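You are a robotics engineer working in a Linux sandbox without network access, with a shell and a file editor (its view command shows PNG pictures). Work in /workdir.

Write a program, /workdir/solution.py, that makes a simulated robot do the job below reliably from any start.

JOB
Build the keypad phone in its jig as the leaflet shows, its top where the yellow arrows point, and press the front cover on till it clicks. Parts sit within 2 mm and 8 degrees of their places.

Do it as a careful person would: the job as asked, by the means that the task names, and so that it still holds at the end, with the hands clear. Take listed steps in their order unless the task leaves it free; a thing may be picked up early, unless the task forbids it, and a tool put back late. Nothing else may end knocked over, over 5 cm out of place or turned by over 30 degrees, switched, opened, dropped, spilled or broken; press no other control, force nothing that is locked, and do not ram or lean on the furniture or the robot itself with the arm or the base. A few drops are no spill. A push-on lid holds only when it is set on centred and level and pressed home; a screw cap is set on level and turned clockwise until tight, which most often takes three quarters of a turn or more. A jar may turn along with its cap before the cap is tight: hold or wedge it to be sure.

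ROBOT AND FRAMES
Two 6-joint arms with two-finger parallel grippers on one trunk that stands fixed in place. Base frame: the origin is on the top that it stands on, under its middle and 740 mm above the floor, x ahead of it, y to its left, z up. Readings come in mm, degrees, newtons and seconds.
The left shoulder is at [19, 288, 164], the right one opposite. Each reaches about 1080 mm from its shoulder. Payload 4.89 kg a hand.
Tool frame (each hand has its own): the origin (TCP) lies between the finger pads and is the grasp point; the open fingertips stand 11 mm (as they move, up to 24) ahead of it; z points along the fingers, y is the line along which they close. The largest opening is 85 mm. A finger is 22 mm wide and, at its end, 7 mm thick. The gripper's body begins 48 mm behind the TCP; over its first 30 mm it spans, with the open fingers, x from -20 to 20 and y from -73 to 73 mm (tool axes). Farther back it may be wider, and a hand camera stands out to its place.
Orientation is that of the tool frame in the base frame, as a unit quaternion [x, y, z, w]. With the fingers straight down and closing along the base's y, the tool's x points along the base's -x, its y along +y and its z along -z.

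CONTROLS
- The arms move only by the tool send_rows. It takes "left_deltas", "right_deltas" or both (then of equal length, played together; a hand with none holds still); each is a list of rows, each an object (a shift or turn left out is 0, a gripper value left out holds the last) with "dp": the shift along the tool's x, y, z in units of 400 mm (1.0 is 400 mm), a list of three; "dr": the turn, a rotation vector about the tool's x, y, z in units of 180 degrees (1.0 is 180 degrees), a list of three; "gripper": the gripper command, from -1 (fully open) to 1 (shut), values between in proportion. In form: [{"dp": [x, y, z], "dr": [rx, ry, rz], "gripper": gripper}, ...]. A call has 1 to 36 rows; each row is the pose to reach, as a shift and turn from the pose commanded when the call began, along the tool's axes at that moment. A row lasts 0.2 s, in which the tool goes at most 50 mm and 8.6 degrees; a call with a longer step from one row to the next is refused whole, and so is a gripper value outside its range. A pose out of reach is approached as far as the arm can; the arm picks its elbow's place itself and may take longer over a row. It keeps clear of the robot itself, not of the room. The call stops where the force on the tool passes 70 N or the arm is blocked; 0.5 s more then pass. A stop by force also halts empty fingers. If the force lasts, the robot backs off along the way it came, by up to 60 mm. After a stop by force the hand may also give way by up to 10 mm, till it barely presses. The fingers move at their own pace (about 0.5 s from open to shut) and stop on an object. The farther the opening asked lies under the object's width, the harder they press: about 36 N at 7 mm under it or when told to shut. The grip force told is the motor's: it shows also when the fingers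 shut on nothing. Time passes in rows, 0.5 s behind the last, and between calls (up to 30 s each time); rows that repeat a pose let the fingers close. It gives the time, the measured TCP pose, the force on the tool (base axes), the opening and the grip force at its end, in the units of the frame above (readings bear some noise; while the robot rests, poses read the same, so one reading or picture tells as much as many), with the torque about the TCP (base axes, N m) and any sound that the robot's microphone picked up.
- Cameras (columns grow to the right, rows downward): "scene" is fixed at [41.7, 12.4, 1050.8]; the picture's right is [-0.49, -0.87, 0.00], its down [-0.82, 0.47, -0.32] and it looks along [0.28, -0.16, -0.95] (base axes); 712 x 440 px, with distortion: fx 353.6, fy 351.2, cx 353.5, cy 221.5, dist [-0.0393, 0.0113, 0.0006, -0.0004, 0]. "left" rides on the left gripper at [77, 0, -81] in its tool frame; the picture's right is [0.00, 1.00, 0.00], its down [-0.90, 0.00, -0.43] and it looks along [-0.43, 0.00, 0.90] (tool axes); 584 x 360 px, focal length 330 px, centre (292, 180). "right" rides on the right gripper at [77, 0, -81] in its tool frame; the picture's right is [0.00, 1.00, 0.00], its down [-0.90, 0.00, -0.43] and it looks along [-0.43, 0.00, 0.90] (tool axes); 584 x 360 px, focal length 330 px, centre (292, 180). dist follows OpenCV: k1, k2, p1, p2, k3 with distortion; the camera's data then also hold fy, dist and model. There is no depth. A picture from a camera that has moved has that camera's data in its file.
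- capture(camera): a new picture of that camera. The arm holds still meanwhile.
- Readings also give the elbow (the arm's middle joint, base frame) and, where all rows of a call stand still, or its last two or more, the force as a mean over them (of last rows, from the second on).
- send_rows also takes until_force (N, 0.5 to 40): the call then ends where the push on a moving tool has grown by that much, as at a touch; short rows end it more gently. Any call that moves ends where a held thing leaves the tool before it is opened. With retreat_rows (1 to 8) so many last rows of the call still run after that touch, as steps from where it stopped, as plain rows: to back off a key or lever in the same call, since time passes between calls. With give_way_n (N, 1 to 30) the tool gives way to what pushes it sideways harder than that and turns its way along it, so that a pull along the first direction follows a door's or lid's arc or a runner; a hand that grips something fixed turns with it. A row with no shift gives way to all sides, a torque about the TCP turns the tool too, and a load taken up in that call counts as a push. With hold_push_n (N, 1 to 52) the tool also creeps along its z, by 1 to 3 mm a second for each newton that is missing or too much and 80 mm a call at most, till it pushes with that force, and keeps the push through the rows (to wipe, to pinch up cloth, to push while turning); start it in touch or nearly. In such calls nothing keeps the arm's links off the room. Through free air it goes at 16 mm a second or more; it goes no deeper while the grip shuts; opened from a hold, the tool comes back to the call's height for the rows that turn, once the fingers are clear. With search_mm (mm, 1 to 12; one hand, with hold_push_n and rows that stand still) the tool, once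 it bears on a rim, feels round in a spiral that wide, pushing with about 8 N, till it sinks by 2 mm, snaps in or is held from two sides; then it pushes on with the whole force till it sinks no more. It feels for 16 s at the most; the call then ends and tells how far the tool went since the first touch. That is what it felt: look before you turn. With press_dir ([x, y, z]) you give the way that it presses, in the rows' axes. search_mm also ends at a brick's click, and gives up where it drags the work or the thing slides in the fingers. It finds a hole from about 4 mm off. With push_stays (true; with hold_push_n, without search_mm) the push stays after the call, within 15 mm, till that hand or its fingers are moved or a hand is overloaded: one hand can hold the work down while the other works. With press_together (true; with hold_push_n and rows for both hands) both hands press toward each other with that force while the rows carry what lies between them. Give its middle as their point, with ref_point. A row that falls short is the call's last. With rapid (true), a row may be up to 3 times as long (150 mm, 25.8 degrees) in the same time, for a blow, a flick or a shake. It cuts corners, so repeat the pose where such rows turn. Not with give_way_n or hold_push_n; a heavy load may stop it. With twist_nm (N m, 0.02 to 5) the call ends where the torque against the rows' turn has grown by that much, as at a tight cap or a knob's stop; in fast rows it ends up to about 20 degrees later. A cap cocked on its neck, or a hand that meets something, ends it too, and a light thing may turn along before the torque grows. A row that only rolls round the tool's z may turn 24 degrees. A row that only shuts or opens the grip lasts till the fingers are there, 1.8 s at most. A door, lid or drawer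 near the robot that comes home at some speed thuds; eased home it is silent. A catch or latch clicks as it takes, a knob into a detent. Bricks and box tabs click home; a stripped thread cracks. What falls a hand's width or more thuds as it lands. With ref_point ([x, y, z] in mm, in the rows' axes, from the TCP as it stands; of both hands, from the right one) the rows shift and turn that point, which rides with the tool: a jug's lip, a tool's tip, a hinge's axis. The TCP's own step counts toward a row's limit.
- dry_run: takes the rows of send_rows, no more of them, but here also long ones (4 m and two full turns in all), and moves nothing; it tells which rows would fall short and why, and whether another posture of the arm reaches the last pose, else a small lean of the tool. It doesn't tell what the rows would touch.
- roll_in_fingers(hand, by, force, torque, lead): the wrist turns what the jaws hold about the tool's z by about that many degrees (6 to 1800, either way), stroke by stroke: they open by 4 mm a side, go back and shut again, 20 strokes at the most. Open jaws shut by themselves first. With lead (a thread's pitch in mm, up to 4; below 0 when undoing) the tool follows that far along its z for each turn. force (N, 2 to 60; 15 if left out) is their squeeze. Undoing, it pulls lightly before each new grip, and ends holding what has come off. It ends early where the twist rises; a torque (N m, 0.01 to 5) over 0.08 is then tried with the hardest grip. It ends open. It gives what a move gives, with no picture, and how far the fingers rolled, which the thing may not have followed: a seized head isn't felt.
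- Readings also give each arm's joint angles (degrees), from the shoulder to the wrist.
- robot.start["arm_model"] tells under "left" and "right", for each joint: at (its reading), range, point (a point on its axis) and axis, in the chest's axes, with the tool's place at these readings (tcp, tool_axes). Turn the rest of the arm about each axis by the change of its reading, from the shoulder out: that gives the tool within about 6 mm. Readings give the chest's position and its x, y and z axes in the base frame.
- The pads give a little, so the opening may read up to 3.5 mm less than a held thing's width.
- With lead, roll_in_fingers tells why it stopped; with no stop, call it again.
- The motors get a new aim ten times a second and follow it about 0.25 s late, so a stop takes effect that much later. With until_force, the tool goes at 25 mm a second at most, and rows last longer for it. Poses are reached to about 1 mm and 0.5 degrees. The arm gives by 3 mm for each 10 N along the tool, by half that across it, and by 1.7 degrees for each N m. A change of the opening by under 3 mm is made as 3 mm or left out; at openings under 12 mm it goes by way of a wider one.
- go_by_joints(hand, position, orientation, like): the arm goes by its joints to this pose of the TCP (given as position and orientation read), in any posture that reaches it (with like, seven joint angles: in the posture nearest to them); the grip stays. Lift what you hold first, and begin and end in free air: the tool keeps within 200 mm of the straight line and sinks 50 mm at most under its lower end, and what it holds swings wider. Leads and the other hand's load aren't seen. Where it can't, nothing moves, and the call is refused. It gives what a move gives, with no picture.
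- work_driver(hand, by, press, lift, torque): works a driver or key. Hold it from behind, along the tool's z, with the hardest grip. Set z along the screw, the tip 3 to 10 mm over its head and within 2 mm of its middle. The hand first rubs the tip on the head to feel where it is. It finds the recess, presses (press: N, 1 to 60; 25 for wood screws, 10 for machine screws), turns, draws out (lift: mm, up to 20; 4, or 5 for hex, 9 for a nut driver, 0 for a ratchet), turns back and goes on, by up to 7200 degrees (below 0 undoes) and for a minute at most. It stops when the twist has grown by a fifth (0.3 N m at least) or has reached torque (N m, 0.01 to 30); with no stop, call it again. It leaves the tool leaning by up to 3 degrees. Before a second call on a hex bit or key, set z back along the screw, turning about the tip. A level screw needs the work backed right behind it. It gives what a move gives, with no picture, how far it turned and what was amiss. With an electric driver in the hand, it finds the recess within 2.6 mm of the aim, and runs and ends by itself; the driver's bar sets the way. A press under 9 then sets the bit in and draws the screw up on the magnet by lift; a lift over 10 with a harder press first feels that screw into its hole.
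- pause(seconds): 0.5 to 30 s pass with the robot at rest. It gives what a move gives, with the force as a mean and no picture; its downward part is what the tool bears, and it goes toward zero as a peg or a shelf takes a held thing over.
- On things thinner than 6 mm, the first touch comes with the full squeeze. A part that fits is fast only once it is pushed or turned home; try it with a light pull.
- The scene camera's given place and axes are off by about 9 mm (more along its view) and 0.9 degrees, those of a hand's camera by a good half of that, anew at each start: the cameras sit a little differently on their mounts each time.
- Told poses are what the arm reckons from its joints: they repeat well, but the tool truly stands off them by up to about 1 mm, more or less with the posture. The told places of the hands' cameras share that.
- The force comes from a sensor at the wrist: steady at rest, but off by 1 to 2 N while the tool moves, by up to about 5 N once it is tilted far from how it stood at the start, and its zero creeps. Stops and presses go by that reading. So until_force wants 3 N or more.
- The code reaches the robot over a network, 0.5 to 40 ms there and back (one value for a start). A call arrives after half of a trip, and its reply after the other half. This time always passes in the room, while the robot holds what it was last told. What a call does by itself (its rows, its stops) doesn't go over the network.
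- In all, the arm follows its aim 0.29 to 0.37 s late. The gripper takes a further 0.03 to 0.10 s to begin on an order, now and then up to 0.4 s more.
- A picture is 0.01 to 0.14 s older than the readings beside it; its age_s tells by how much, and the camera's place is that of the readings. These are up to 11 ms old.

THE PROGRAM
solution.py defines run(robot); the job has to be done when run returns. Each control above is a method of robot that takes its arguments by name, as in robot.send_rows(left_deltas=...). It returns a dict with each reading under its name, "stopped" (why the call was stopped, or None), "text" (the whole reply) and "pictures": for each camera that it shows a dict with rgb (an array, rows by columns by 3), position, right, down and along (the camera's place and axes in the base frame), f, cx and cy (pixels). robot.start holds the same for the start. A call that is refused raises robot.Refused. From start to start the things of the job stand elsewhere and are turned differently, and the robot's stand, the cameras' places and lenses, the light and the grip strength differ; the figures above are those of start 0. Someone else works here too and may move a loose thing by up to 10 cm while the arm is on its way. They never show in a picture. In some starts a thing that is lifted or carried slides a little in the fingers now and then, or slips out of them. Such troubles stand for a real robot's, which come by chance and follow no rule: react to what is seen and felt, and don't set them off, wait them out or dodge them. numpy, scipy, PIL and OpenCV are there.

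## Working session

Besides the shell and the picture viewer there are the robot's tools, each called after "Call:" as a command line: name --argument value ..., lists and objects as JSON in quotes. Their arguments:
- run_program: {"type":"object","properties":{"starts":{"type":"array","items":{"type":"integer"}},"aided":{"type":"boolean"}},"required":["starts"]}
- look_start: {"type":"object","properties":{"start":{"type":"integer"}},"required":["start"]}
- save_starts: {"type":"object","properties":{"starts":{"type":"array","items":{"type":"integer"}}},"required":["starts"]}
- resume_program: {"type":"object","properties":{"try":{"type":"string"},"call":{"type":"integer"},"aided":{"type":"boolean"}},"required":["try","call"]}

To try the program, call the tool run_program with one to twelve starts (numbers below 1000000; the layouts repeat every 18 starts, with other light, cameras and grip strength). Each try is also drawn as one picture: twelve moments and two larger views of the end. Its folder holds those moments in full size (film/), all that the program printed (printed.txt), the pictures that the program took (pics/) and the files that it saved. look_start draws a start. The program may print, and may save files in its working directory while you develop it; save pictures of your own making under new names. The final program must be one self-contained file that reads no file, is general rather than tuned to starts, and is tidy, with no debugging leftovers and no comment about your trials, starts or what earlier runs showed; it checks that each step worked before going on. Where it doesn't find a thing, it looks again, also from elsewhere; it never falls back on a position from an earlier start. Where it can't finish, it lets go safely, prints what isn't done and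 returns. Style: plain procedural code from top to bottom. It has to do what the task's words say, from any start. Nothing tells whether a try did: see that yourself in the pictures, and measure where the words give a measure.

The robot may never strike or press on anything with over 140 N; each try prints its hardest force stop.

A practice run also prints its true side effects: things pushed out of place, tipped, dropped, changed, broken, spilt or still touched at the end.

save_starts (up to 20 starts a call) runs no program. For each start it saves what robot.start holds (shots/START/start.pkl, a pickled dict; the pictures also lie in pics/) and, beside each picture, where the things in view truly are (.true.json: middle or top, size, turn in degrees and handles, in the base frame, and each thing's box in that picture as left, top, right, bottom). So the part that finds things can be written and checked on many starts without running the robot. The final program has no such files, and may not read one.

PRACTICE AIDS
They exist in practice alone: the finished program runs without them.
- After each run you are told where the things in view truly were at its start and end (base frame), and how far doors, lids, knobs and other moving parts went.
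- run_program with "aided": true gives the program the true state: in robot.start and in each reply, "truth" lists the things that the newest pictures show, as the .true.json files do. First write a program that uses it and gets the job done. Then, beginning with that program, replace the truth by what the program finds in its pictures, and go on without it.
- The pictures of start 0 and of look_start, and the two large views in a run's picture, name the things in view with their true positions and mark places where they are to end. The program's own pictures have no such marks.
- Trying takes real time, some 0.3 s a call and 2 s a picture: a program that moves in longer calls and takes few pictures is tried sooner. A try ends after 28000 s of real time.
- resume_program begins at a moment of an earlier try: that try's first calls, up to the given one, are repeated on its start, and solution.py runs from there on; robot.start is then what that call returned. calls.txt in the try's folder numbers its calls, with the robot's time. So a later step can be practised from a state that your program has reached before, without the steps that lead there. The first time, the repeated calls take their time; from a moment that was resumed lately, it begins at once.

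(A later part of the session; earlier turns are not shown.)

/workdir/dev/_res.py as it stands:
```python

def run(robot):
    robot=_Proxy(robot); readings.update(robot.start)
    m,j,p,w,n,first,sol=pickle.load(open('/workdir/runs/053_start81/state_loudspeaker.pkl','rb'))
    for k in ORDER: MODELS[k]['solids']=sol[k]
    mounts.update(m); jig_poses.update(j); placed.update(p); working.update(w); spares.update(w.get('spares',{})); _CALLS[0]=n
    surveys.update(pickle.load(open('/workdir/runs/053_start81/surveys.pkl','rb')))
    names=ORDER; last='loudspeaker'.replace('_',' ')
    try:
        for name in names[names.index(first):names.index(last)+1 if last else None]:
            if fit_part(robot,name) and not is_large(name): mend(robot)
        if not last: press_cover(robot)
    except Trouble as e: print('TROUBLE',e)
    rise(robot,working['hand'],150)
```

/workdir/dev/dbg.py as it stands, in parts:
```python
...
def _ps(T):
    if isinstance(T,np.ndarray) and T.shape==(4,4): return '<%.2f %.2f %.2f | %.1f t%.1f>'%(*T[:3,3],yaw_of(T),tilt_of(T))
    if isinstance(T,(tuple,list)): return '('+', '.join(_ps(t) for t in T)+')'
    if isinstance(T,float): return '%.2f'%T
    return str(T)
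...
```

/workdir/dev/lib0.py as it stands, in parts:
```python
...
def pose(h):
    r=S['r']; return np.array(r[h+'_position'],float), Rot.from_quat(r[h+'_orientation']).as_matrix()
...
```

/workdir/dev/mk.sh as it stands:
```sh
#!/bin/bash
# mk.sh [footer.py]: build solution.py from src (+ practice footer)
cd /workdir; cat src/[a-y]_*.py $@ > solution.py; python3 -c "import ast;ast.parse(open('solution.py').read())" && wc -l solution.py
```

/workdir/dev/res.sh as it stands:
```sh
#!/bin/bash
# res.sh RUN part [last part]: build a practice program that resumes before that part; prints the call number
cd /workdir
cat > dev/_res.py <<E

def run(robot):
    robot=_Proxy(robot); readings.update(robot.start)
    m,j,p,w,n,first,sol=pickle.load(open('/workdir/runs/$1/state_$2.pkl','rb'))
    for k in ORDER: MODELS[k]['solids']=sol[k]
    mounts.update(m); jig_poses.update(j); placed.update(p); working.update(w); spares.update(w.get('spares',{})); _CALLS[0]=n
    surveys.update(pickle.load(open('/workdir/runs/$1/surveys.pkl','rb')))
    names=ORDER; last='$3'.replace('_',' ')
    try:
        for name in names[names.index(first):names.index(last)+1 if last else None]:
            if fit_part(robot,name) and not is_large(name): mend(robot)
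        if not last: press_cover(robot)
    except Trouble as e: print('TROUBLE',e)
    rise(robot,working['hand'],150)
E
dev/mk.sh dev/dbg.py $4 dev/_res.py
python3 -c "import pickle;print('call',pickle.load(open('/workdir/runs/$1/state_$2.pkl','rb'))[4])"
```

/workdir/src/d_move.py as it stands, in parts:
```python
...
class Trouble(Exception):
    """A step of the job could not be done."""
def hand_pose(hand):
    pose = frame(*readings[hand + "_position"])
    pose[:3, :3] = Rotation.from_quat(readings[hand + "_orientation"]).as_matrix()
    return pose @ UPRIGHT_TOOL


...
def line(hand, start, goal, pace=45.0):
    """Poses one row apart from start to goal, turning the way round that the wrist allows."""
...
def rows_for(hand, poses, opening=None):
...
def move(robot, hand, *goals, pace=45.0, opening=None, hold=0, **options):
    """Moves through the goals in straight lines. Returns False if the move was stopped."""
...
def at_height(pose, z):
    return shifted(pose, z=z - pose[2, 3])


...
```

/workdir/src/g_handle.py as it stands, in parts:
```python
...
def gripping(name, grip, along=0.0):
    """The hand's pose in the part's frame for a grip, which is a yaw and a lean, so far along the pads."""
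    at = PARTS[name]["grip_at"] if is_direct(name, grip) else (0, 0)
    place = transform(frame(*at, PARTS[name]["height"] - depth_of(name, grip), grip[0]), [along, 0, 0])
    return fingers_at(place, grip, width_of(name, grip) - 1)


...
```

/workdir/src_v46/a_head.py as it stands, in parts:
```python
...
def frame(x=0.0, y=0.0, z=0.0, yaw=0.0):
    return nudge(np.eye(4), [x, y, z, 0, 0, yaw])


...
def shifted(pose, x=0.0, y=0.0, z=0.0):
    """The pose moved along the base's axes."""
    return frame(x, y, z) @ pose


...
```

```bash
cd /workdir; cat > dev/_x.py <<'E'

def fit_part(robot,name,last_pose=None):
    hand='right'; pose=frame(119.1,318,13,3.2)
    move(robot,hand,at_height(hand_pose(hand),150),frame(180,190,150,90))
    for grip in ((300,45),(120,-30)):
      goal=pose@gripping(name,grip)
      for detour in (False,True):
        way = [at_height(p, max(p[2, 3], 68)) for p in (hand_pose(hand), goal)]
        if detour: way[1:1] = [shifted(p, 40, -100) for p in way]
        for stride in (6,2):
            poses=[hand_pose(hand)]
            for g in way+[goal]: poses+=line(hand,poses[-1],g)[::-stride][::-1]
            r=robot.dry_run(right_deltas=rows_for(hand,poses[1:]))
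            _print(grip,detour,stride,len(poses),r['text'][:400])
    raise Trouble('x')
E
dev/res.sh 053_start81 loudspeaker loudspeaker dev/_x.py
```

```text
1620 solution.py
call 261
```

Call:
resume_program --try "runs/053_start81" --call 261 --aided true

```text
start 81: the program ran to its end; ended at 291 s after 10 calls; force stops 0; side effects: none; picture: runs/055_start81/film.png
truly, at the start (base frame, mm): rear shell middle [95.0, 121.0, 19.0], turned -87.0 degrees; flat battery middle [56.0, 290.0, 16.0], turned -87.0 degrees; main board middle [91.0, 201.0, 14.0], turned -87.0 degrees; display middle [141.0, -218.0, 15.0], turned -87.0 degrees; call key strip middle [145.0, -279.0, 16.0], turned -87.0 degrees; number keypad middle [216.0, -213.0, 16.0], turned -87.0 degrees; front cover middle [171.0, -136.0, 10.0], turned -87.0 degrees; leaflet middle [479.0, 104.0, 133.0], turned -84.0 degrees
truly, at the end (base frame, mm): rear shell middle [222.0, 0.0, 28.0], turned -90.0 degrees; flat battery middle [208.0, 1.0, 26.0], turned -91.0 degrees; round loudspeaker middle [120.0, 318.0, 16.0], turned -87.0 degrees; square camera middle [122.0, 273.0, 16.0], turned -87.0 degrees; torch lamp middle [187.0, 171.0, 16.0], turned -87.0 degrees; headphone socket middle [185.0, 221.0, 16.0], turned -87.0 degrees; charging socket middle [182.0, 271.0, 16.0], turned -87.0 degrees; vibration motor middle [180.0, 321.0, 16.0], turned -87.0 degrees; main board middle [91.0, 201.0, 14.0], turned -87.0 degrees; display middle [141.0, -218.0, 15.0], turned -87.0 degrees; call key strip middle [145.0, -279.0, 16.0], turned -87.0 degrees; number keypad middle [216.0, -213.0, 16.0], turned -87.0 degrees; front cover middle [171.0, -136.0, 10.0],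 turned -87.0 degrees; parts board middle [115.0, 213.0, 7.0], turned -87.0 degrees; leaflet middle [479.0, 104.0, 133.0], turned -84.0 degrees; parts board middle [195.0, -196.0, 7.0], turned -87.0 degrees
(300, 45) False 6 7 every row is in reach
(300, 45) False 2 15 every row is in reach
(300, 45) True 6 9 every row is in reach
(300, 45) True 2 19 every row is in reach
(120, -30) False 6 5 every row is in reach
(120, -30) False 2 7 every row is in reach
(120, -30) True 6 7 every row is in reach
(120, -30) True 2 11 every row is in reach
TROUBLE x
```

```bash
cd /workdir; cat > dev/_x.py <<'E'

def fit_part(robot,name,last_pose=None):
    hand='right'; pose=frame(119.1,318,13,3.2)
    for st in (frame(180,190,150,90),frame(170,220,100,-60)):
      move(robot,hand,at_height(hand_pose(hand),150),st)
      for grip in ((300,45),(285,45),(285,38)):
        goal=pose@gripping(name,grip)
        for m in (3,8):
            around=[shifted(goal,x,y,z) for z in (0,20) for x in (-m,m) for y in (-m,m)]
            way = [at_height(p, max(p[2, 3], 68)) for p in (hand_pose(hand), goal)]
            poses=[hand_pose(hand)]
            for g in way+[goal]+around: poses+=line(hand,poses[-1],g)[::-6][::-1]
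            r=robot.dry_run(right_deltas=rows_for(hand,poses[1:]))
            _print(_ps(goal),grip,m,len(poses),r['text'][:330])
    raise Trouble('x')
E
dev/res.sh 053_start81 loudspeaker loudspeaker dev/_x.py
```

```text
1620 solution.py
call 261
```

Call:
resume_program --try "runs/053_start81" --call 261 --aided true

```text
start 81: the program ran to its end; ended at 296 s after 15 calls; force stops 0; side effects: none; picture: runs/056_start81/film.png
truly, at the start (base frame, mm): rear shell middle [95.0, 121.0, 19.0], turned -87.0 degrees; flat battery middle [56.0, 290.0, 16.0], turned -87.0 degrees; main board middle [91.0, 201.0, 14.0], turned -87.0 degrees; display middle [141.0, -218.0, 15.0], turned -87.0 degrees; call key strip middle [145.0, -279.0, 16.0], turned -87.0 degrees; number keypad middle [216.0, -213.0, 16.0], turned -87.0 degrees; front cover middle [171.0, -136.0, 10.0], turned -87.0 degrees; leaflet middle [479.0, 104.0, 133.0], turned -84.0 degrees
truly, at the end (base frame, mm): rear shell middle [222.0, 0.0, 28.0], turned -90.0 degrees; flat battery middle [208.0, 1.0, 26.0], turned -91.0 degrees; square camera middle [122.0, 273.0, 16.0], turned -87.0 degrees; torch lamp middle [187.0, 171.0, 16.0], turned -87.0 degrees; headphone socket middle [185.0, 221.0, 16.0], turned -87.0 degrees; charging socket middle [182.0, 271.0, 16.0], turned -87.0 degrees; vibration motor middle [180.0, 321.0, 16.0], turned -87.0 degrees; main board middle [91.0, 201.0, 14.0], turned -87.0 degrees; display middle [141.0, -218.0, 15.0], turned -87.0 degrees; call key strip middle [145.0, -279.0, 16.0], turned -87.0 degrees; number keypad middle [216.0, -213.0, 16.0], turned -87.0 degrees; front cover middle [171.0, -136.0, 10.0], turned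 -87.0 degrees; parts board middle [115.0, 213.0, 7.0], turned -87.0 degrees; leaflet middle [479.0, 104.0, 133.0], turned -84.0 degrees; parts board middle [195.0, -196.0, 7.0], turned -87.0 degrees
<124.25 310.12 38.47 | -56.8 t45.0> (300, 45) 3 15 every row is in reach
<124.25 310.12 38.47 | -56.8 t45.0> (300, 45) 8 15 every row is in reach
<122.04 309.06 38.47 | -71.8 t45.0> (285, 45) 3 16 every row is in reach
<122.04 309.06 38.47 | -71.8 t45.0> (285, 45) 8 16 every row is in reach
<121.07 312.02 39.43 | -71.8 t38.0> (285, 38) 3 16 every row is in reach
<121.07 312.02 39.43 | -71.8 t38.0> (285, 38) 8 16 every row is in reach
<124.25 310.12 38.47 | -56.8 t45.0> (300, 45) 3 13 every row is in reach
<124.25 310.12 38.47 | -56.8 t45.0> (300, 45) 8 13 every row is in reach
<122.04 309.06 38.47 | -71.8 t45.0> (285, 45) 3 13 every row is in reach
<122.04 309.06 38.47 | -71.8 t45.0> (285, 45) 8 13 every row is in reach
<121.07 312.02 39.43 | -71.8 t38.0> (285, 38) 3 13 every row is in reach
<121.07 312.02 39.43 | -71.8 t38.0> (285, 38) 8 13 every row is in reach
TROUBLE x
```

```bash
cd /workdir && wc -l src/* && cat dev/_x.py && cat src/a_head.py src/d_move.py
```

```text
   54 src/a_head.py
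  179 src/b_models.py
  293 src/c_see.py
  112 src/d_move.py
  118 src/e_setup.py
  223 src/f_find.py
  346 src/g_handle.py
  179 src/h_job.py
 1504 total

def fit_part(robot,name,last_pose=None):
    hand='right'; pose=frame(119.1,318,13,3.2)
    for st in (frame(180,190,150,90),frame(170,220,100,-60)):
      move(robot,hand,at_height(hand_pose(hand),150),st)
      for grip in ((300,45),(285,45),(285,38)):
        goal=pose@gripping(name,grip)
        for m in (3,8):
            around=[shifted(goal,x,y,z) for z in (0,20) for x in (-m,m) for y in (-m,m)]
            way = [at_height(p, max(p[2, 3], 68)) for p in (hand_pose(hand), goal)]
            poses=[hand_pose(hand)]
            for g in way+[goal]+around: poses+=line(hand,poses[-1],g)[::-6][::-1]
            r=robot.dry_run(right_deltas=rows_for(hand,poses[1:]))
            _print(_ps(goal),grip,m,len(poses),r['text'][:330])
    raise Trouble('x')
"""Builds the keypad phone in its jig and presses the front cover on.

Lengths are in mm, angles in degrees, poses are 4 x 4 matrices. A part's own frame has
its origin in the middle of its foot, x toward the phone's top, y to the left and z up.
"""
from itertools import combinations, product

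import cv2
import numpy as np
from scipy.optimize import least_squares
from scipy.spatial.transform import Rotation


# ---------------------------------------------------------------- poses

def frame(x=0.0, y=0.0, z=0.0, yaw=0.0):
    return nudge(np.eye(4), [x, y, z, 0, 0, yaw])


def nudge(pose, step):
    """The pose after a shift and a turn (rotation vector) along its own axes."""
    change = np.eye(4)
    change[:3, :3] = Rotation.from_rotvec(step[3:], degrees=True).as_matrix()
    change[:3, 3] = step[:3]
    return pose @ change


def step_between(a, b):
    """The step that nudges pose a into pose b."""
    change = np.linalg.inv(a) @ b
    return np.r_[change[:3, 3], Rotation.from_matrix(change[:3, :3]).as_rotvec(degrees=True)]


def shifted(pose, x=0.0, y=0.0, z=0.0):
    """The pose moved along the base's axes."""
    return frame(x, y, z) @ pose


def transform(pose, points):
    return np.asarray(points, float) @ pose[:3, :3].T + pose[:3, 3]


def yaw_of(pose):
    return np.degrees(np.arctan2(pose[1, 0], pose[0, 0]))


def tilt_of(pose):
    return np.degrees(np.arccos(min(abs(pose[2, 2]), 1.0)))


def wrap(angle, period=360.0):
    return (angle + period / 2) % period - period / 2


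# ---------------------------------------------------------------- moving

SIDE = {"left": 1, "right": -1}
readings, sounds = {}, []


class Trouble(Exception):
    """A step of the job could not be done."""


def hand_pose(hand):
    pose = frame(*readings[hand + "_position"])
    pose[:3, :3] = Rotation.from_quat(readings[hand + "_orientation"]).as_matrix()
    return pose @ UPRIGHT_TOOL


def holds(hand, width=4.0):
    return readings[hand + "_opening"] > width - 2.5 and readings[hand + "_grasp_force"] > 5


def arm_base(hand):
    return np.array(readings["arm_model"][hand]["point"][0][:2]) + np.array(readings["chest position"][:2])


def wrist_angle(hand, pose):
    """The arm's heading at this pose, and the hand's yaw measured from it."""
    out = pose[:2, 3] - arm_base(hand)
    heading = np.degrees(np.arctan2(out[1], out[0]) + SIDE[hand] * np.arcsin(133 / max(np.linalg.norm(out), 150)))
    return heading, wrap(yaw_of(pose) - heading)


def line(hand, start, goal, pace=45.0):
    """Poses one row apart from start to goal, turning the way round that the wrist allows."""
    turn = sum(wrist_angle(hand, goal)) - sum(wrist_angle(hand, start))
    rest = step_between(frame(yaw=turn) @ start, goal) * [0, 0, 0, 1, 1, 1]
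    shift = goal[:3, 3] - start[:3, 3]
    count = int(max(np.linalg.norm(shift) / pace, (abs(turn) + np.linalg.norm(rest)) / 8)) + 1
    poses = []
    for t in np.arange(1, count + 1) / count:
        poses.append(nudge(frame(yaw=turn * t) @ start, rest * t))
        poses[-1][:3, 3] = start[:3, 3] + shift * t
    return poses


def rows_for(hand, poses, opening=None):
    start = hand_pose(hand)
    steps = np.array([step_between(start, pose) for pose in poses]) * [-1, 1, -1, -1, 1, -1]
    for before, step in zip(steps, steps[1:]):
        if np.linalg.norm(step[3:] - before[3:]) > 180:
            step[3:] *= 1 - 360 / np.linalg.norm(step[3:])
    grip = {} if opening is None else {"gripper": float(np.clip(1 - opening / 42.5, -1, 1))}
    return [{"dp": (step[:3] / 400).tolist(), "dr": (step[3:] / 180).tolist(), **grip} for step in steps]


def send(robot, hand, poses, opening, **options):
    reply = robot.send_rows(**{hand + "_deltas": rows_for(hand, poses, opening)}, **options)
    sounds.append(str(reply.get("heard")))
    readings.update(reply)


def move(robot, hand, *goals, pace=45.0, opening=None, hold=0, **options):
    """Moves through the goals in straight lines. Returns False if the move was stopped."""
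    poses = [hand_pose(hand)]
    for goal in goals:
        poses += line(hand, poses[-1], goal, pace)
    poses, empty = poses[1:] + [poses[-1]] * hold, not holds(hand)
    while poses:
        turns = np.cumsum(np.abs(wrap(np.diff([yaw_of(pose) for pose in [hand_pose(hand)] + poses]))))
        count = min(int((turns < 170).sum()), 36)
        send(robot, hand, poses[:count], opening, **options)
        # Empty fingers that draw away from what they have touched are stopped as if they had lost it.
        if empty and "left the tool" in str(readings["stopped"]):
            done = np.argmin([np.linalg.norm(step_between(hand_pose(hand), pose)) for pose in poses[:count]])
            poses = line(hand, hand_pose(hand), poses[done], pace) + poses[done + 1:]
            empty = False
            continue
        poses = poses[count:]
        if readings["stopped"] or (poses and np.linalg.norm(poses[0][:3, 3] - hand_pose(hand)[:3, 3]) > 49):
            return False
    return True


def forearm_height(hand, pose):
    """The height of the forearm's end, which sinks as the hand leans toward the arm's base."""
    inward = -pose[:2, 2] @ frame(yaw=wrist_angle(hand, pose)[0])[:2, 0]
    return pose[2, 3] + 242 * pose[2, 2] - 100 * inward / np.hypot(inward, pose[2, 2])


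def reachable(robot, hand, *goals):
    """Whether the arm can go through the goals without meeting its limits, the robot itself or the jig."""
    if any(forearm_height(hand, goal) < 120 for goal in goals):
        return False
    poses = [hand_pose(hand)]
    for goal in goals:
        poses += line(hand, poses[-1], goal)[::-6][::-1]
    return not any("short" in key for key in robot.dry_run(**{hand + "_deltas": rows_for(hand, poses[1:])}))


def raised(hand, swing=0.0):
    """The arm's pose high over its base, swung toward the other arm by so many degrees."""
    return frame(*arm_base(hand), 680, -SIDE[hand] * swing) @ frame(305, -SIDE[hand] * 133)


def at_height(pose, z):
    return shifted(pose, z=z - pose[2, 3])


def take_view(robot, hand):
    picture = robot.capture(camera=hand)["pictures"][hand]
    return make_view(hand, picture, readings[hand + "_position"], readings[hand + "_opening"])
```

```bash
cd /workdir && cat src/e_setup.py src/g_handle.py
```

```text
# ---------------------------------------------------------------- getting ready

jig_poses = {}
working = {"hand": None, "kit_yaw": 0.0, "missed": []}


def use_hand(robot, hand):
    """Brings this hand over the work and swings the other arm out of its way, high over the table."""
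    other = "left" if hand == "right" else "right"
    if working["hand"] == hand:
        return
    arc = np.arange(0, 76, 15)
    if working["hand"] is None:
        done = all(move(robot, arm, at_height(hand_pose(arm), 430), raised(arm)) for arm in SIDE)
    else:
        done = (move(robot, other, at_height(hand_pose(other), 130), over_middle(other), raised(other))
                and move(robot, hand, *[raised(hand, swing) for swing in arc[::-1]]))
    if not (done and move(robot, other, *[raised(other, swing) for swing in arc])
            and move(robot, hand, over_middle(hand), opening=85)):
        raise Trouble("the arms could not change places")
    working["hand"] = hand


def over_middle(hand):
    return frame(300, SIDE[hand] * 60, 330)


def near_leaflet(pose, opening):
    """Whether the hand or wrist at this pose reaches into the space behind the jig, where the leaflet leans."""
    tip, body = (opening / 2 + 7, -tip_length(opening)), (50 + 0.27 * opening, 48)
    outline = (11, *tip), (-11, *tip), (20, *body), (-20, *body), (-100, 25, 70), (60, 60, 330), (-60, 60, 330)
    corners = transform(pose, [(x, side * y, z) for side in (-1, 1) for x, y, z in outline])
    return any(x - 0.45 * z > 110 and abs(y) < 380 for jig in jig_poses.values() for x, y, z in corners - jig[:3, 3])


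def go_over(robot, hand, goal, opening, margin=8):
    """Brings the hand over the goal, if the goal is in reach with this margin to spare. Where space is tight, it
    turns nearer the table's middle. It doesn't work far out on its own side, where its elbow would swing back."""
    if abs(wrist_angle(hand, goal)[1]) > 172 or SIDE[hand] * (goal - jig_poses.get(hand, goal))[1, 3] > 200:
        return False
    around = [shifted(goal, x, y, z) for z in (0, 20) for x in (-margin, margin) for y in (-margin, margin)]
    for detour in (False, True):
        way = [at_height(pose, max(pose[2, 3], 68)) for pose in (hand_pose(hand), goal)]
        if detour:
            way[1:1] = [shifted(pose, 40, -100 * np.sign(goal[1, 3])) for pose in way]
        if reachable(robot, hand, *way, goal, *around):
            if move(robot, hand, *way, opening=opening, hold=2):
                return True
            move(robot, hand, way[0])
    return False


def look_from(robot, hand, pose):
    """A view from this pose, or None if the arm can't get there."""
    return take_view(robot, hand) if not near_leaflet(pose, 85) and go_over(robot, hand, pose, 85) else None


def find_jig(robot, hand):
    """The jig's rough pose, as this hand's camera sees it from high up."""
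    for x, y in ((200, -60), (320, -60), (330, 40), (250, -220)):
        view = look_from(robot, hand, frame(x, y, 240))
        for score, pose in sightings(view, JIG, 0) if view else []:
            if score > 0.45:
                return frame(*pose[:3, 3], yaw_of(pose))
    raise Trouble("the jig was not found")


def calibrate(robot, hand):
    """Finds how the camera sits on the hand, and the jig's pose, from views of the jig and a touch on its block."""
    jig, views, edges = find_jig(robot, hand), [], []
    yaws = yaw_of(jig) + np.arange(-4.5, 5, 1.5)
    for turn in (0, 90, 180):
        for ahead, aside, z in ((20, -25, 140), (35, 20, 75), (-35, -15, 75)):
            view = look_from(robot, hand, at_height(jig @ frame(yaw=-SIDE[hand] * turn) @ frame(ahead, aside), z))
            hits = sightings(view, JIG, jig[2, 3], jig[:3, 3], 45, yaws, 1) if view else []
            if hits:
                views.append(view)
                edges.append(find_edges(view, JIG, hits[0][1], 1.5))
    if len(views) < 5:
        raise Trouble("the jig could not be seen from enough sides")

    def apply(x):
        mounts[hand] = shifted(nudge(TOLD_MOUNT, [0, 0, 0, *x[2:5]]), x[0], x[1])
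        return nudge(jig, x[5:] * [1, 1, 1, 0.1, 0.1, 1])

    x = np.zeros(11)
    for reach in (2.5, 1.5, 1.5):
        x = least_squares(lambda x: np.r_[edge_misfit(views, edges, apply(x)), 0.03 * x], x, loss="soft_l1", f_scale=0.3).x
        edges = [find_edges(view, JIG, apply(x), reach) for view in views]
    jig = apply(x)
    if np.median([quality(view, JIG, jig) for view in views]) < 0.4:
        raise Trouble("the views of the jig do not agree")

    opening = 30
    expected = frame(*jig[:2, 3], jig[2, 3] + BLOCK_TOP + tip_length(opening), yaw_of(jig))
    move(robot, hand, at_height(expected, 80), shifted(expected, z=30), opening=opening, hold=1)
    if move(robot, hand, shifted(expected, z=-30), pace=1.0, until_force=4):
        raise Trouble("the jig's block was not felt")
    error = hand_pose(hand)[2, 3] - expected[2, 3]
    mounts[hand] = shifted(mounts[hand], z=error)
    jig_poses[hand] = frame(*jig[:2, 3], jig[2, 3] + error, yaw_of(jig))
    move(robot, hand, at_height(expected, 80))


def survey(robot, hand, side):
    """Overlapping views of the table on one side (1: left, -1: right) of the jig."""
    jig = jig_poses[hand]
    spots = ((25, 130), (-105, 130), (-95, 230), (30, 230), (30, 330), (-70, 320))
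    views = [look_from(robot, hand, frame(jig[0, 3] + x, jig[1, 3] + side * y, 105, side * 90)) for x, y in spots]
    return [view for view in views if view]


def overview(robot, hand):
    """Views of the jig and of this hand's way to it; None where the arm can't get."""
    jig, side = jig_poses[hand], -SIDE[hand]
    return [look_from(robot, hand, frame(jig[0, 3] - 40, jig[1, 3] + side * y, 150, side * 90)) for y in (-50, 30, 110, 190)]


# ---------------------------------------------------------------- handling parts

STEEP = 64  # At this lean the gripper's body still clears the parts on their pedestals.


def width_of(name, grip):
    return MODELS[name]["size"][1 - round(grip[0] / 90) % 2]


def is_direct(name, grip):
    """Whether the part can be seated with this grip."""
    return grip[1] == 0 and (grip[0] - PARTS[name]["grip_yaw"]) % 180 == 0


def fingers_at(place, grip, opening):
    """The hand's pose with its fingertips at this place; of a leaning hand, the pads' lower corners."""
    yaw, lean = grip
    return nudge(frame(*place, yaw), [0, 0, 0, 0, lean, 0]) @ frame(-11 * np.sign(lean), 0, tip_length(opening))


def depth_of(name, grip):
    """How far below the part's top the fingertips go."""
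    part = PARTS[name]
    return part["depth"] if is_direct(name, grip) else max(min(part["height"] - 0.5, 4.5), part["depth"])


def gripping(name, grip, along=0.0):
    """The hand's pose in the part's frame for a grip, which is a yaw and a lean, so far along the pads."""
    at = PARTS[name]["grip_at"] if is_direct(name, grip) else (0, 0)
    place = transform(frame(*at, PARTS[name]["height"] - depth_of(name, grip), grip[0]), [along, 0, 0])
    return fingers_at(place, grip, width_of(name, grip) - 1)


def relief():
    """The heights of the jig and of what is fitted in it, in cells of half a millimetre about its middle."""
    layers = [(np.eye(4), rect(0, 0, 180, 113, 8, None)), (np.eye(4), rect(0, 0, 136, 62, BLOCK_TOP + 1, None))]
    for name in ORDER:
        if name in placed:
            layers.append((placed[name], (MODELS[name]["outline"], PARTS[name]["height"])))
            layers += [(placed[name], patch) for patch in SHELL_INSIDE if name == "rear shell"]
    heights = np.zeros((400, 400), np.float32)
    for pose, (outline, z, *_) in layers:
        corners = transform(pose, np.c_[outline, np.full(len(outline), z)])
        cv2.fillPoly(heights, [np.round(2 * corners[:, :2] + 200).astype(np.int32)], corners[0, 2])
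    return heights


def hindrance(hand, name, pose, grip, heights):
    """For places along the pads: how far above their goal the jig and what is in it would stop the fingers."""
    width, alongs = width_of(name, grip), (0, 2.5, -2.5) if grip[1] else (0, 7, -7)
    skin = [(x, 0) for x in range(-11, 12, 2)] + list(product((-11, 11), (1, 2, 4, 7)))
    skin = [(x, side * (width / 2 + y), z - tip_length(width - 1)) for x, z in skin for y in (1, 4, 7, 9.5) for side in (-1, 1)]
    stops = {}
    for along in alongs:
        points = transform(np.linalg.inv(jig_poses[hand]) @ pose @ gripping(name, grip, along), skin)
        tops = sample(heights, 2 * points[None, :, :2] + 200, cv2.INTER_NEAREST)[0]
        stops[along] = max((tops - points[:, 2]).max(), 0.5)
    return stops


def reach_for(robot, hand, name, pose):
    """Brings the hand over the part for the best grip that the arm can reach, and returns that grip. A good grip is
    upright, square to the part, unhindered and unlike those that have missed. Leaning pads fit into narrower gaps."""
    heights, missed = relief(), [] if is_large(name) else working["missed"]

    def cost(grip):
        yaw, lean = grip
        skew = 0 if is_round(name) else abs(wrap(yaw, 90))
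        repeats = sum(np.exp(-(wrap(yaw - old[0], 180) / 40) ** 2 - ((lean - old[1]) / 30) ** 2) for old in missed)
        stop = 0 if is_large(name) else min(hindrance(hand, name, pose, grip, heights).values())
        return (20 * near_leaflet(pose @ gripping(name, grip), width_of(name, grip) + 9) + stop + 2 * repeats
                + (lean / 60) ** 2 + 0.02 * skew + 0.03 * (not is_direct(name, (yaw, 0))))

    turns = range(0, 360, 30 if is_round(name) else 90)
    grips = [(PARTS[name]["grip_yaw"] + turn, lean) for lean in (0, 15, -15, 30, -30, 45, 60) for turn in turns]
    if not is_round(name) and not is_large(name):
        grips += [(yaw + skew, lean) for yaw, lean in grips if abs(lean) in (30, 45) for skew in (20, -20)]
    grips = sorted((grip for grip in grips if width_of(name, grip) < 70), key=cost)
    for margin, grip in product((8, 3, 0), grips):
        if go_over(robot, hand, pose @ gripping(name, grip), feeling(name, grip)[1], margin):
            return grip
    raise Trouble(f"the {name} is out of reach")


def untilted(hand, goal):
    """The goal, but with the slight tilt that the hand has now: correcting that would shift the fingers."""
    pose = frame(yaw=wrap(yaw_of(goal) - yaw_of(hand_pose(hand)))) @ hand_pose(hand)
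    pose[:3, 3] = goal[:3, 3]
    return pose


def off_side(hand, goal, amount, height):
    """A pose over the goal and a little to one side, round the arm's base."""
    out = goal[:2, 3] - arm_base(hand)
    aside = np.array([-out[1], out[0]]) / np.linalg.norm(out) * amount
    return shifted(goal, *aside, height) @ frame(yaw=-0.5 * amount)


def over(hand, goal):
    return hand_pose(hand)[2, 3] - goal[2, 3]


def lower(robot, hand, goal, clear):
    """Lines the hand up at the height clear over the goal, always from off_side so that the joints' play
    stays taken up, then comes straight down till it is there or touches something."""
    miss = np.zeros(2)
    for allowed in np.arange(0.28, 0.5, 0.02):
        aim = shifted(goal, *0.5 * miss)  # Each miss is partly chance, so only half of it is made up for.
        way = off_side(hand, aim, 1.5, clear + 4), shifted(aim, z=clear)
        if not move(robot, hand, *[untilted(hand, pose) for pose in way], hold=2, until_force=5):
            return
        miss = (hand_pose(hand) - goal)[:2, 3]
        if np.linalg.norm(miss) < allowed:
            break
    for _ in range(3):
        down = shifted(hand_pose(hand), z=-max(over(hand, goal), 0.6))
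        if not move(robot, hand, down, pace=3, hold=2, until_force=5) or over(hand, goal) < 0.35:
            return


def set_jaws(robot, hand, opening):
    send(robot, hand, [hand_pose(hand)] * 3, opening)
    return readings[hand + "_opening"]


def rise(robot, hand, z, **options):
    return move(robot, hand, at_height(hand_pose(hand), max(z, hand_pose(hand)[2, 3])), **options)


def let_go(robot, hand):
    """Opens the jaws just enough, so as to touch nothing beside the part, and lifts the hand."""
    set_jaws(robot, hand, readings[hand + "_opening"] + 3.3)
    rise(robot, hand, hand_pose(hand)[2, 3] + 12, pace=5)


def grasp(robot, hand, width, leeway=2.0):
    """Shuts the jaws in two steps, so as not to kick a light part away. Lets go unless they meet this width."""
    set_jaws(robot, hand, width + 1.5)
    caught = abs(set_jaws(robot, hand, width - 5) - width) < leeway and holds(hand) and not readings["stopped"]
    if not caught:
        let_go(robot, hand)
    return caught


def feeling(name, grip):
    """The hand's pose in the part's frame, and its opening, with both fingertips on the part's top."""
    opening = width_of(name, grip) - 12 if width_of(name, grip) > 20 else 0
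    at = PARTS[name]["feel_at"] if is_direct(name, grip) else (0, 0)
    return fingers_at((*at, PARTS[name]["height"]), grip, opening), opening


def feel_top(robot, hand, name, pose, grip):
    """Sets the fingertips on the part. Returns how much higher it lies than the pose says, or None if none is met."""
    tips, opening = feeling(name, grip)
    goal = pose @ tips
    if np.abs(step_between(hand_pose(hand), goal) * [1, 1, 0, 1, 1, 1]).max() > 12:
        go_over(robot, hand, shifted(goal, z=12), opening, 0)
    if (move(robot, hand, shifted(goal, z=10), opening=opening, hold=3, until_force=8)
            and move(robot, hand, untilted(hand, shifted(goal, z=4)), pace=3, hold=1, until_force=5)):
        if move(robot, hand, at_height(hand_pose(hand), goal[2, 3] - 4.5), pace=0.8, until_force=4):
            return None
    return over(hand, goal)


def straddle(robot, hand, name, pose, grip):
    """Sets the open fingers down on both sides of the part, and returns how far along it, or None. Where they land
    on a neighbour, they try again nearer together and farther along. After a miss they go as deep as they can and
    make do with less, and on a large part they begin elsewhere."""
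    width, misses = width_of(name, grip), len(working["missed"])
    stops = hindrance(hand, name, pose, grip, relief())
    alongs, leeway = sorted(stops, key=stops.get), depth_of(name, grip) - (1.0 if misses else 2.0)
    if is_large(name):
        alongs, leeway = np.roll((0, 35, -35, 20, -20, 45, -45), -misses).tolist(), 2.3
    for along in alongs:
        goal = pose @ gripping(name, grip, along)
        if (along == alongs[0] == 0 and not is_over_phone(hand, pose)) or go_over(robot, hand, goal, width + 4.5, 0):
            lower(robot, hand, goal, max(5, depth_of(name, grip) + 1))
            if misses and over(hand, goal) < depth_of(name, grip) + 1.5:
                set_jaws(robot, hand, width + 1.5)
                move(robot, hand, at_height(hand_pose(hand), goal[2, 3] - 3), pace=1.5, until_force=4)
            if over(hand, goal) < max(leeway, 1.7):
                return along
    return None


def pick(robot, hand, name, pose, grip):
    """Takes hold of the part. Returns its pose in the hand's frame, or None if it wasn't caught."""
    model, width = MODELS[name], width_of(name, grip)
    higher = feel_top(robot, hand, name, pose, grip)
    if higher is None:
        return None
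    pose = shifted(pose, z=higher if higher < 2.5 else 0)
    rise(robot, hand, hand_pose(hand)[2, 3] + 6)
    move(robot, hand, off_side(hand, pose @ gripping(name, grip), 2.4, 14), opening=width + 9, hold=3, until_force=10)
    if name in ORDER:
        view = take_view(robot, hand)
        seen = refine([view], model, pose, FLAT, (6, 4, 2.5, 1.5))
        if quality(view, model, seen) > 0.15:
            pose = turned_like(name, seen, yaw_of(pose))
        elif not working["missed"]:
            return None
    along = straddle(robot, hand, name, pose, grip)
    awkward = not is_large(name) and (name not in ORDER or working["missed"] or is_over_phone(hand, pose))
    if along is None or not grasp(robot, hand, width, 4.0 if awkward else 2.0):
        return None
    # The pads square and centre the part; only its place along them is as it was seen.
    aim = gripping(name, grip, along)
    return np.linalg.inv(nudge(aim, step_between(pose @ aim, hand_pose(hand)) * [1, 0, 1, 0, 1, 0]))


def drag(robot, hand, name, pose, turn):
    """Draws the part a little way, with the shut fingertips on its top or in a recess: uphill, but for this turn."""
    recess = next((other["seat"] for other in PARTS.values() if other["rests_on"] == name), np.eye(4))
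    goal = fingers_at(transform(pose, [*recess[:2, 3], PARTS[name]["height"]]), (yaw_of(hand_pose(hand)), 0), 0)
    way = transform(frame(yaw=np.degrees(np.arctan2(-pose[1, 2], -pose[0, 2])) + turn), [3, 0, 0])
    if go_over(robot, hand, goal, 0, 0) and move(robot, hand, shifted(goal, z=8), until_force=5):
        move(robot, hand, shifted(goal, z=-5), pace=1, until_force=4)
        for _ in range(11 if is_large(name) else 4):
            move(robot, hand, shifted(hand_pose(hand), *way), pace=1, hold_push_n=3)
            if np.linalg.norm(readings[hand + "_force"][:2]) > 7:
                break


def take(robot, hand, name, pose):
    """Returns a grip and the part's pose in the hand, which is None after a miss. After every fourth miss
    the part is drawn away from whatever hinders the fingers."""
    grip = reach_for(robot, hand, name, pose)
    held = pick(robot, hand, name, pose, grip)
    working["missed"] = working["missed"] + [grip] if held is None else []
    rounds, rest = divmod(len(working["missed"]), 4)
    if rounds and not rest:
        drag(robot, hand, name, pose, 136 * (rounds - 1))
    return grip, held


def has_slid(name, held, before, after):
    """Whether the held part has moved so far in the fingers, between two views, that it would miss its seat."""
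    model = MODELS[name]
    face = model["face"][in_sight(before, model, before["pose"] @ held, model["face"])]
    shading, looks = np.c_[face[:, :2], np.ones(len(face))], []
    for view, slides in ((before, np.zeros(1)), (after, np.arange(-5, 5.1, 0.25))):
        places = transform(view["pose"], transform(held, face) + np.outer(slides, [1, 0, 0])[:, None])
        look = log_colour(sample(cv2.GaussianBlur(view["rgb"], (0, 0), 0.6), project(view, places)))
        look -= 0.6 * look.mean(2, keepdims=True)
        look = (look - shading @ (np.linalg.pinv(shading) @ look)).reshape(len(slides), -1)
        looks.append(look / np.linalg.norm(look, axis=1, keepdims=True))
    match = looks[1] @ looks[0][0]
    working["slide"] = slides[match.argmax()], match.max()
    return abs(slides[match.argmax()]) > 2.5 or match.max() < 0.5


def carry(robot, hand, name, held, target):
    """Brings the held part over the target, high enough to clear the phone. Returns False if it was lost.
    A large part travels end first, so that it can't fall into a gap where the fingers couldn't get at it."""
    z = seat_of(hand, name)[2, 3] + (17 if is_large(name) else 14)
    way = [off_side(hand, at_height(target, z) @ np.linalg.inv(held), 2.4, 0)]
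    if not rise(robot, hand, way[0][2, 3], pace=12):
        return False
    ends = (hand_pose(hand) @ held)[:2, 3], target[:2, 3]
    if is_large(name) and np.linalg.norm(ends[1] - ends[0]) > 25:
        end_first = [frame(*end, z, yaw_of(held) - SIDE[hand] * 90) @ np.linalg.inv(held) for end in ends]
        if reachable(robot, hand, *end_first, *way):
            way = end_first + way
    return move(robot, hand, *way, pace=25, hold=2)


def set_down(robot, hand):
    """Lowers what the hand holds till it rests on something, and lets go."""
    move(robot, hand, at_height(hand_pose(hand), 15), pace=2, until_force=5)
    let_go(robot, hand)


def put_aside(robot, hand, name, held, place):
    """Sets the part down at a free place, if the hand still has it. Returns where it should lie now."""
    if holds(hand):
        yaw = yaw_of(place) + yaw_of(held) if is_large(name) else yaw_of(hand_pose(hand) @ held)
        for turn in (0, 45, -45, 90, -90, 135, -135, 180, 0):
            target = frame(*place[:3, 3], yaw + turn)
            goal = target @ np.linalg.inv(held)
            if is_large(name) or not near_leaflet(goal, 30) and reachable(robot, hand, shifted(goal, z=25), goal):
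                break
        carry(robot, hand, name, held, target)
    if holds(hand):
        set_down(robot, hand)
    below = hand_pose(hand) @ held
    return frame(*below[:2, 3], seat_of(hand, name)[2, 3] if is_over_phone(hand, below) else PEDESTAL, yaw_of(below))


def corner_grip(length, width, height):
    """The hand's pose in a box's frame to hold it near the pads' front corner, leaning back by so much that the
    box is past its balance once the hand leans forward steeply; a thin box then falls right over."""
    lean = max(1, (103 if length > 4.5 * height else np.degrees(np.arctan2(length, height)) + 12) - STEEP)
    behind = min((0.5 * height - 0.4) / np.tan(np.radians(lean)), 21 - length / 2)
    return fingers_at((-behind, 0, 0.5), (0, -lean), width - 1)


def tip_over(robot, hand, pose, size, place, quarters):
    """Turns a box by quarter turns: each time the hand lifts it, leans over and lets it drop onto its front
    face, at the place. Between the turns the open fingers stay round it, so that a disc can't roll away."""
    length, width, height = size
    for yaw in (70, 80, 60, 90, 50, 100, 40, 110):
        target = frame(*place, -SIDE[hand] * yaw)
        steep = target @ fingers_at((-2, 0, 1), (0, STEEP), width - 1)
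        if not near_leaflet(steep, width) and reachable(robot, hand, shifted(steep, z=15), steep):
            break
    else:
        raise Trouble("there is no room to turn a part over")
    for goal in (pose @ corner_grip(*size), pose @ frame(yaw=180) @ corner_grip(*size)):
        if go_over(robot, hand, goal, width + 9):
            break
    else:
        raise Trouble("a toppled part is out of reach")
    lower(robot, hand, goal, height + 3)
    for quarter in range(quarters):
        if quarter:
            way = [target @ fingers_at((0, 0, 2), (0, lean), width - 1) for lean in (50, 35, 20)]
            move(robot, hand, *way, target @ corner_grip(height, width, length), hold=2)
        if not (grasp(robot, hand, width) and rise(robot, hand, hand_pose(hand)[2, 3] + 18, pace=6)
                and move(robot, hand, shifted(steep, z=12), hold=2)):
            break
        move(robot, hand, steep, pace=2, hold=2, until_force=5)
        set_jaws(robot, hand, width + 3)
        set_jaws(robot, hand, width + 9)
    if holds(hand):
        set_down(robot, hand)
    rise(robot, hand, 68, pace=12)


def press_home(robot, hand, name, pose, allowed):
    """Presses lightly on the part and, if it lies high beside its seat, strokes it there. Returns whether it has sunk in."""
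    seat, grip, proud = seat_of(hand, name), (PARTS[name]["grip_yaw"], 0), PARTS[name]["proud"]
    if abs(wrap(yaw_of(hand_pose(hand)) - yaw_of(seat) - grip[0])) > 135:
        grip = grip[0] + 180, 0
    pose = frame(*pose[:2, 3], seat[2, 3], yaw_of(pose))
    higher = feel_top(robot, hand, name, pose, grip)
    way = (seat - pose)[:2, 3]
    if higher is not None and allowed < higher - proud < 6 and way.any():
        beyond = shifted(seat @ feeling(name, grip)[0], *1.5 * way / np.linalg.norm(way))
        move(robot, hand, hand_pose(hand), hold=3, hold_push_n=3)
        move(robot, hand, untilted(hand, at_height(beyond, hand_pose(hand)[2, 3])), pace=0.5, hold=3, hold_push_n=3)
        rise(robot, hand, hand_pose(hand)[2, 3] + 6)
        higher = feel_top(robot, hand, name, seat, grip)
    rise(robot, hand, hand_pose(hand)[2, 3] + 6)
    return higher is not None and -1.3 < higher < proud + allowed
```

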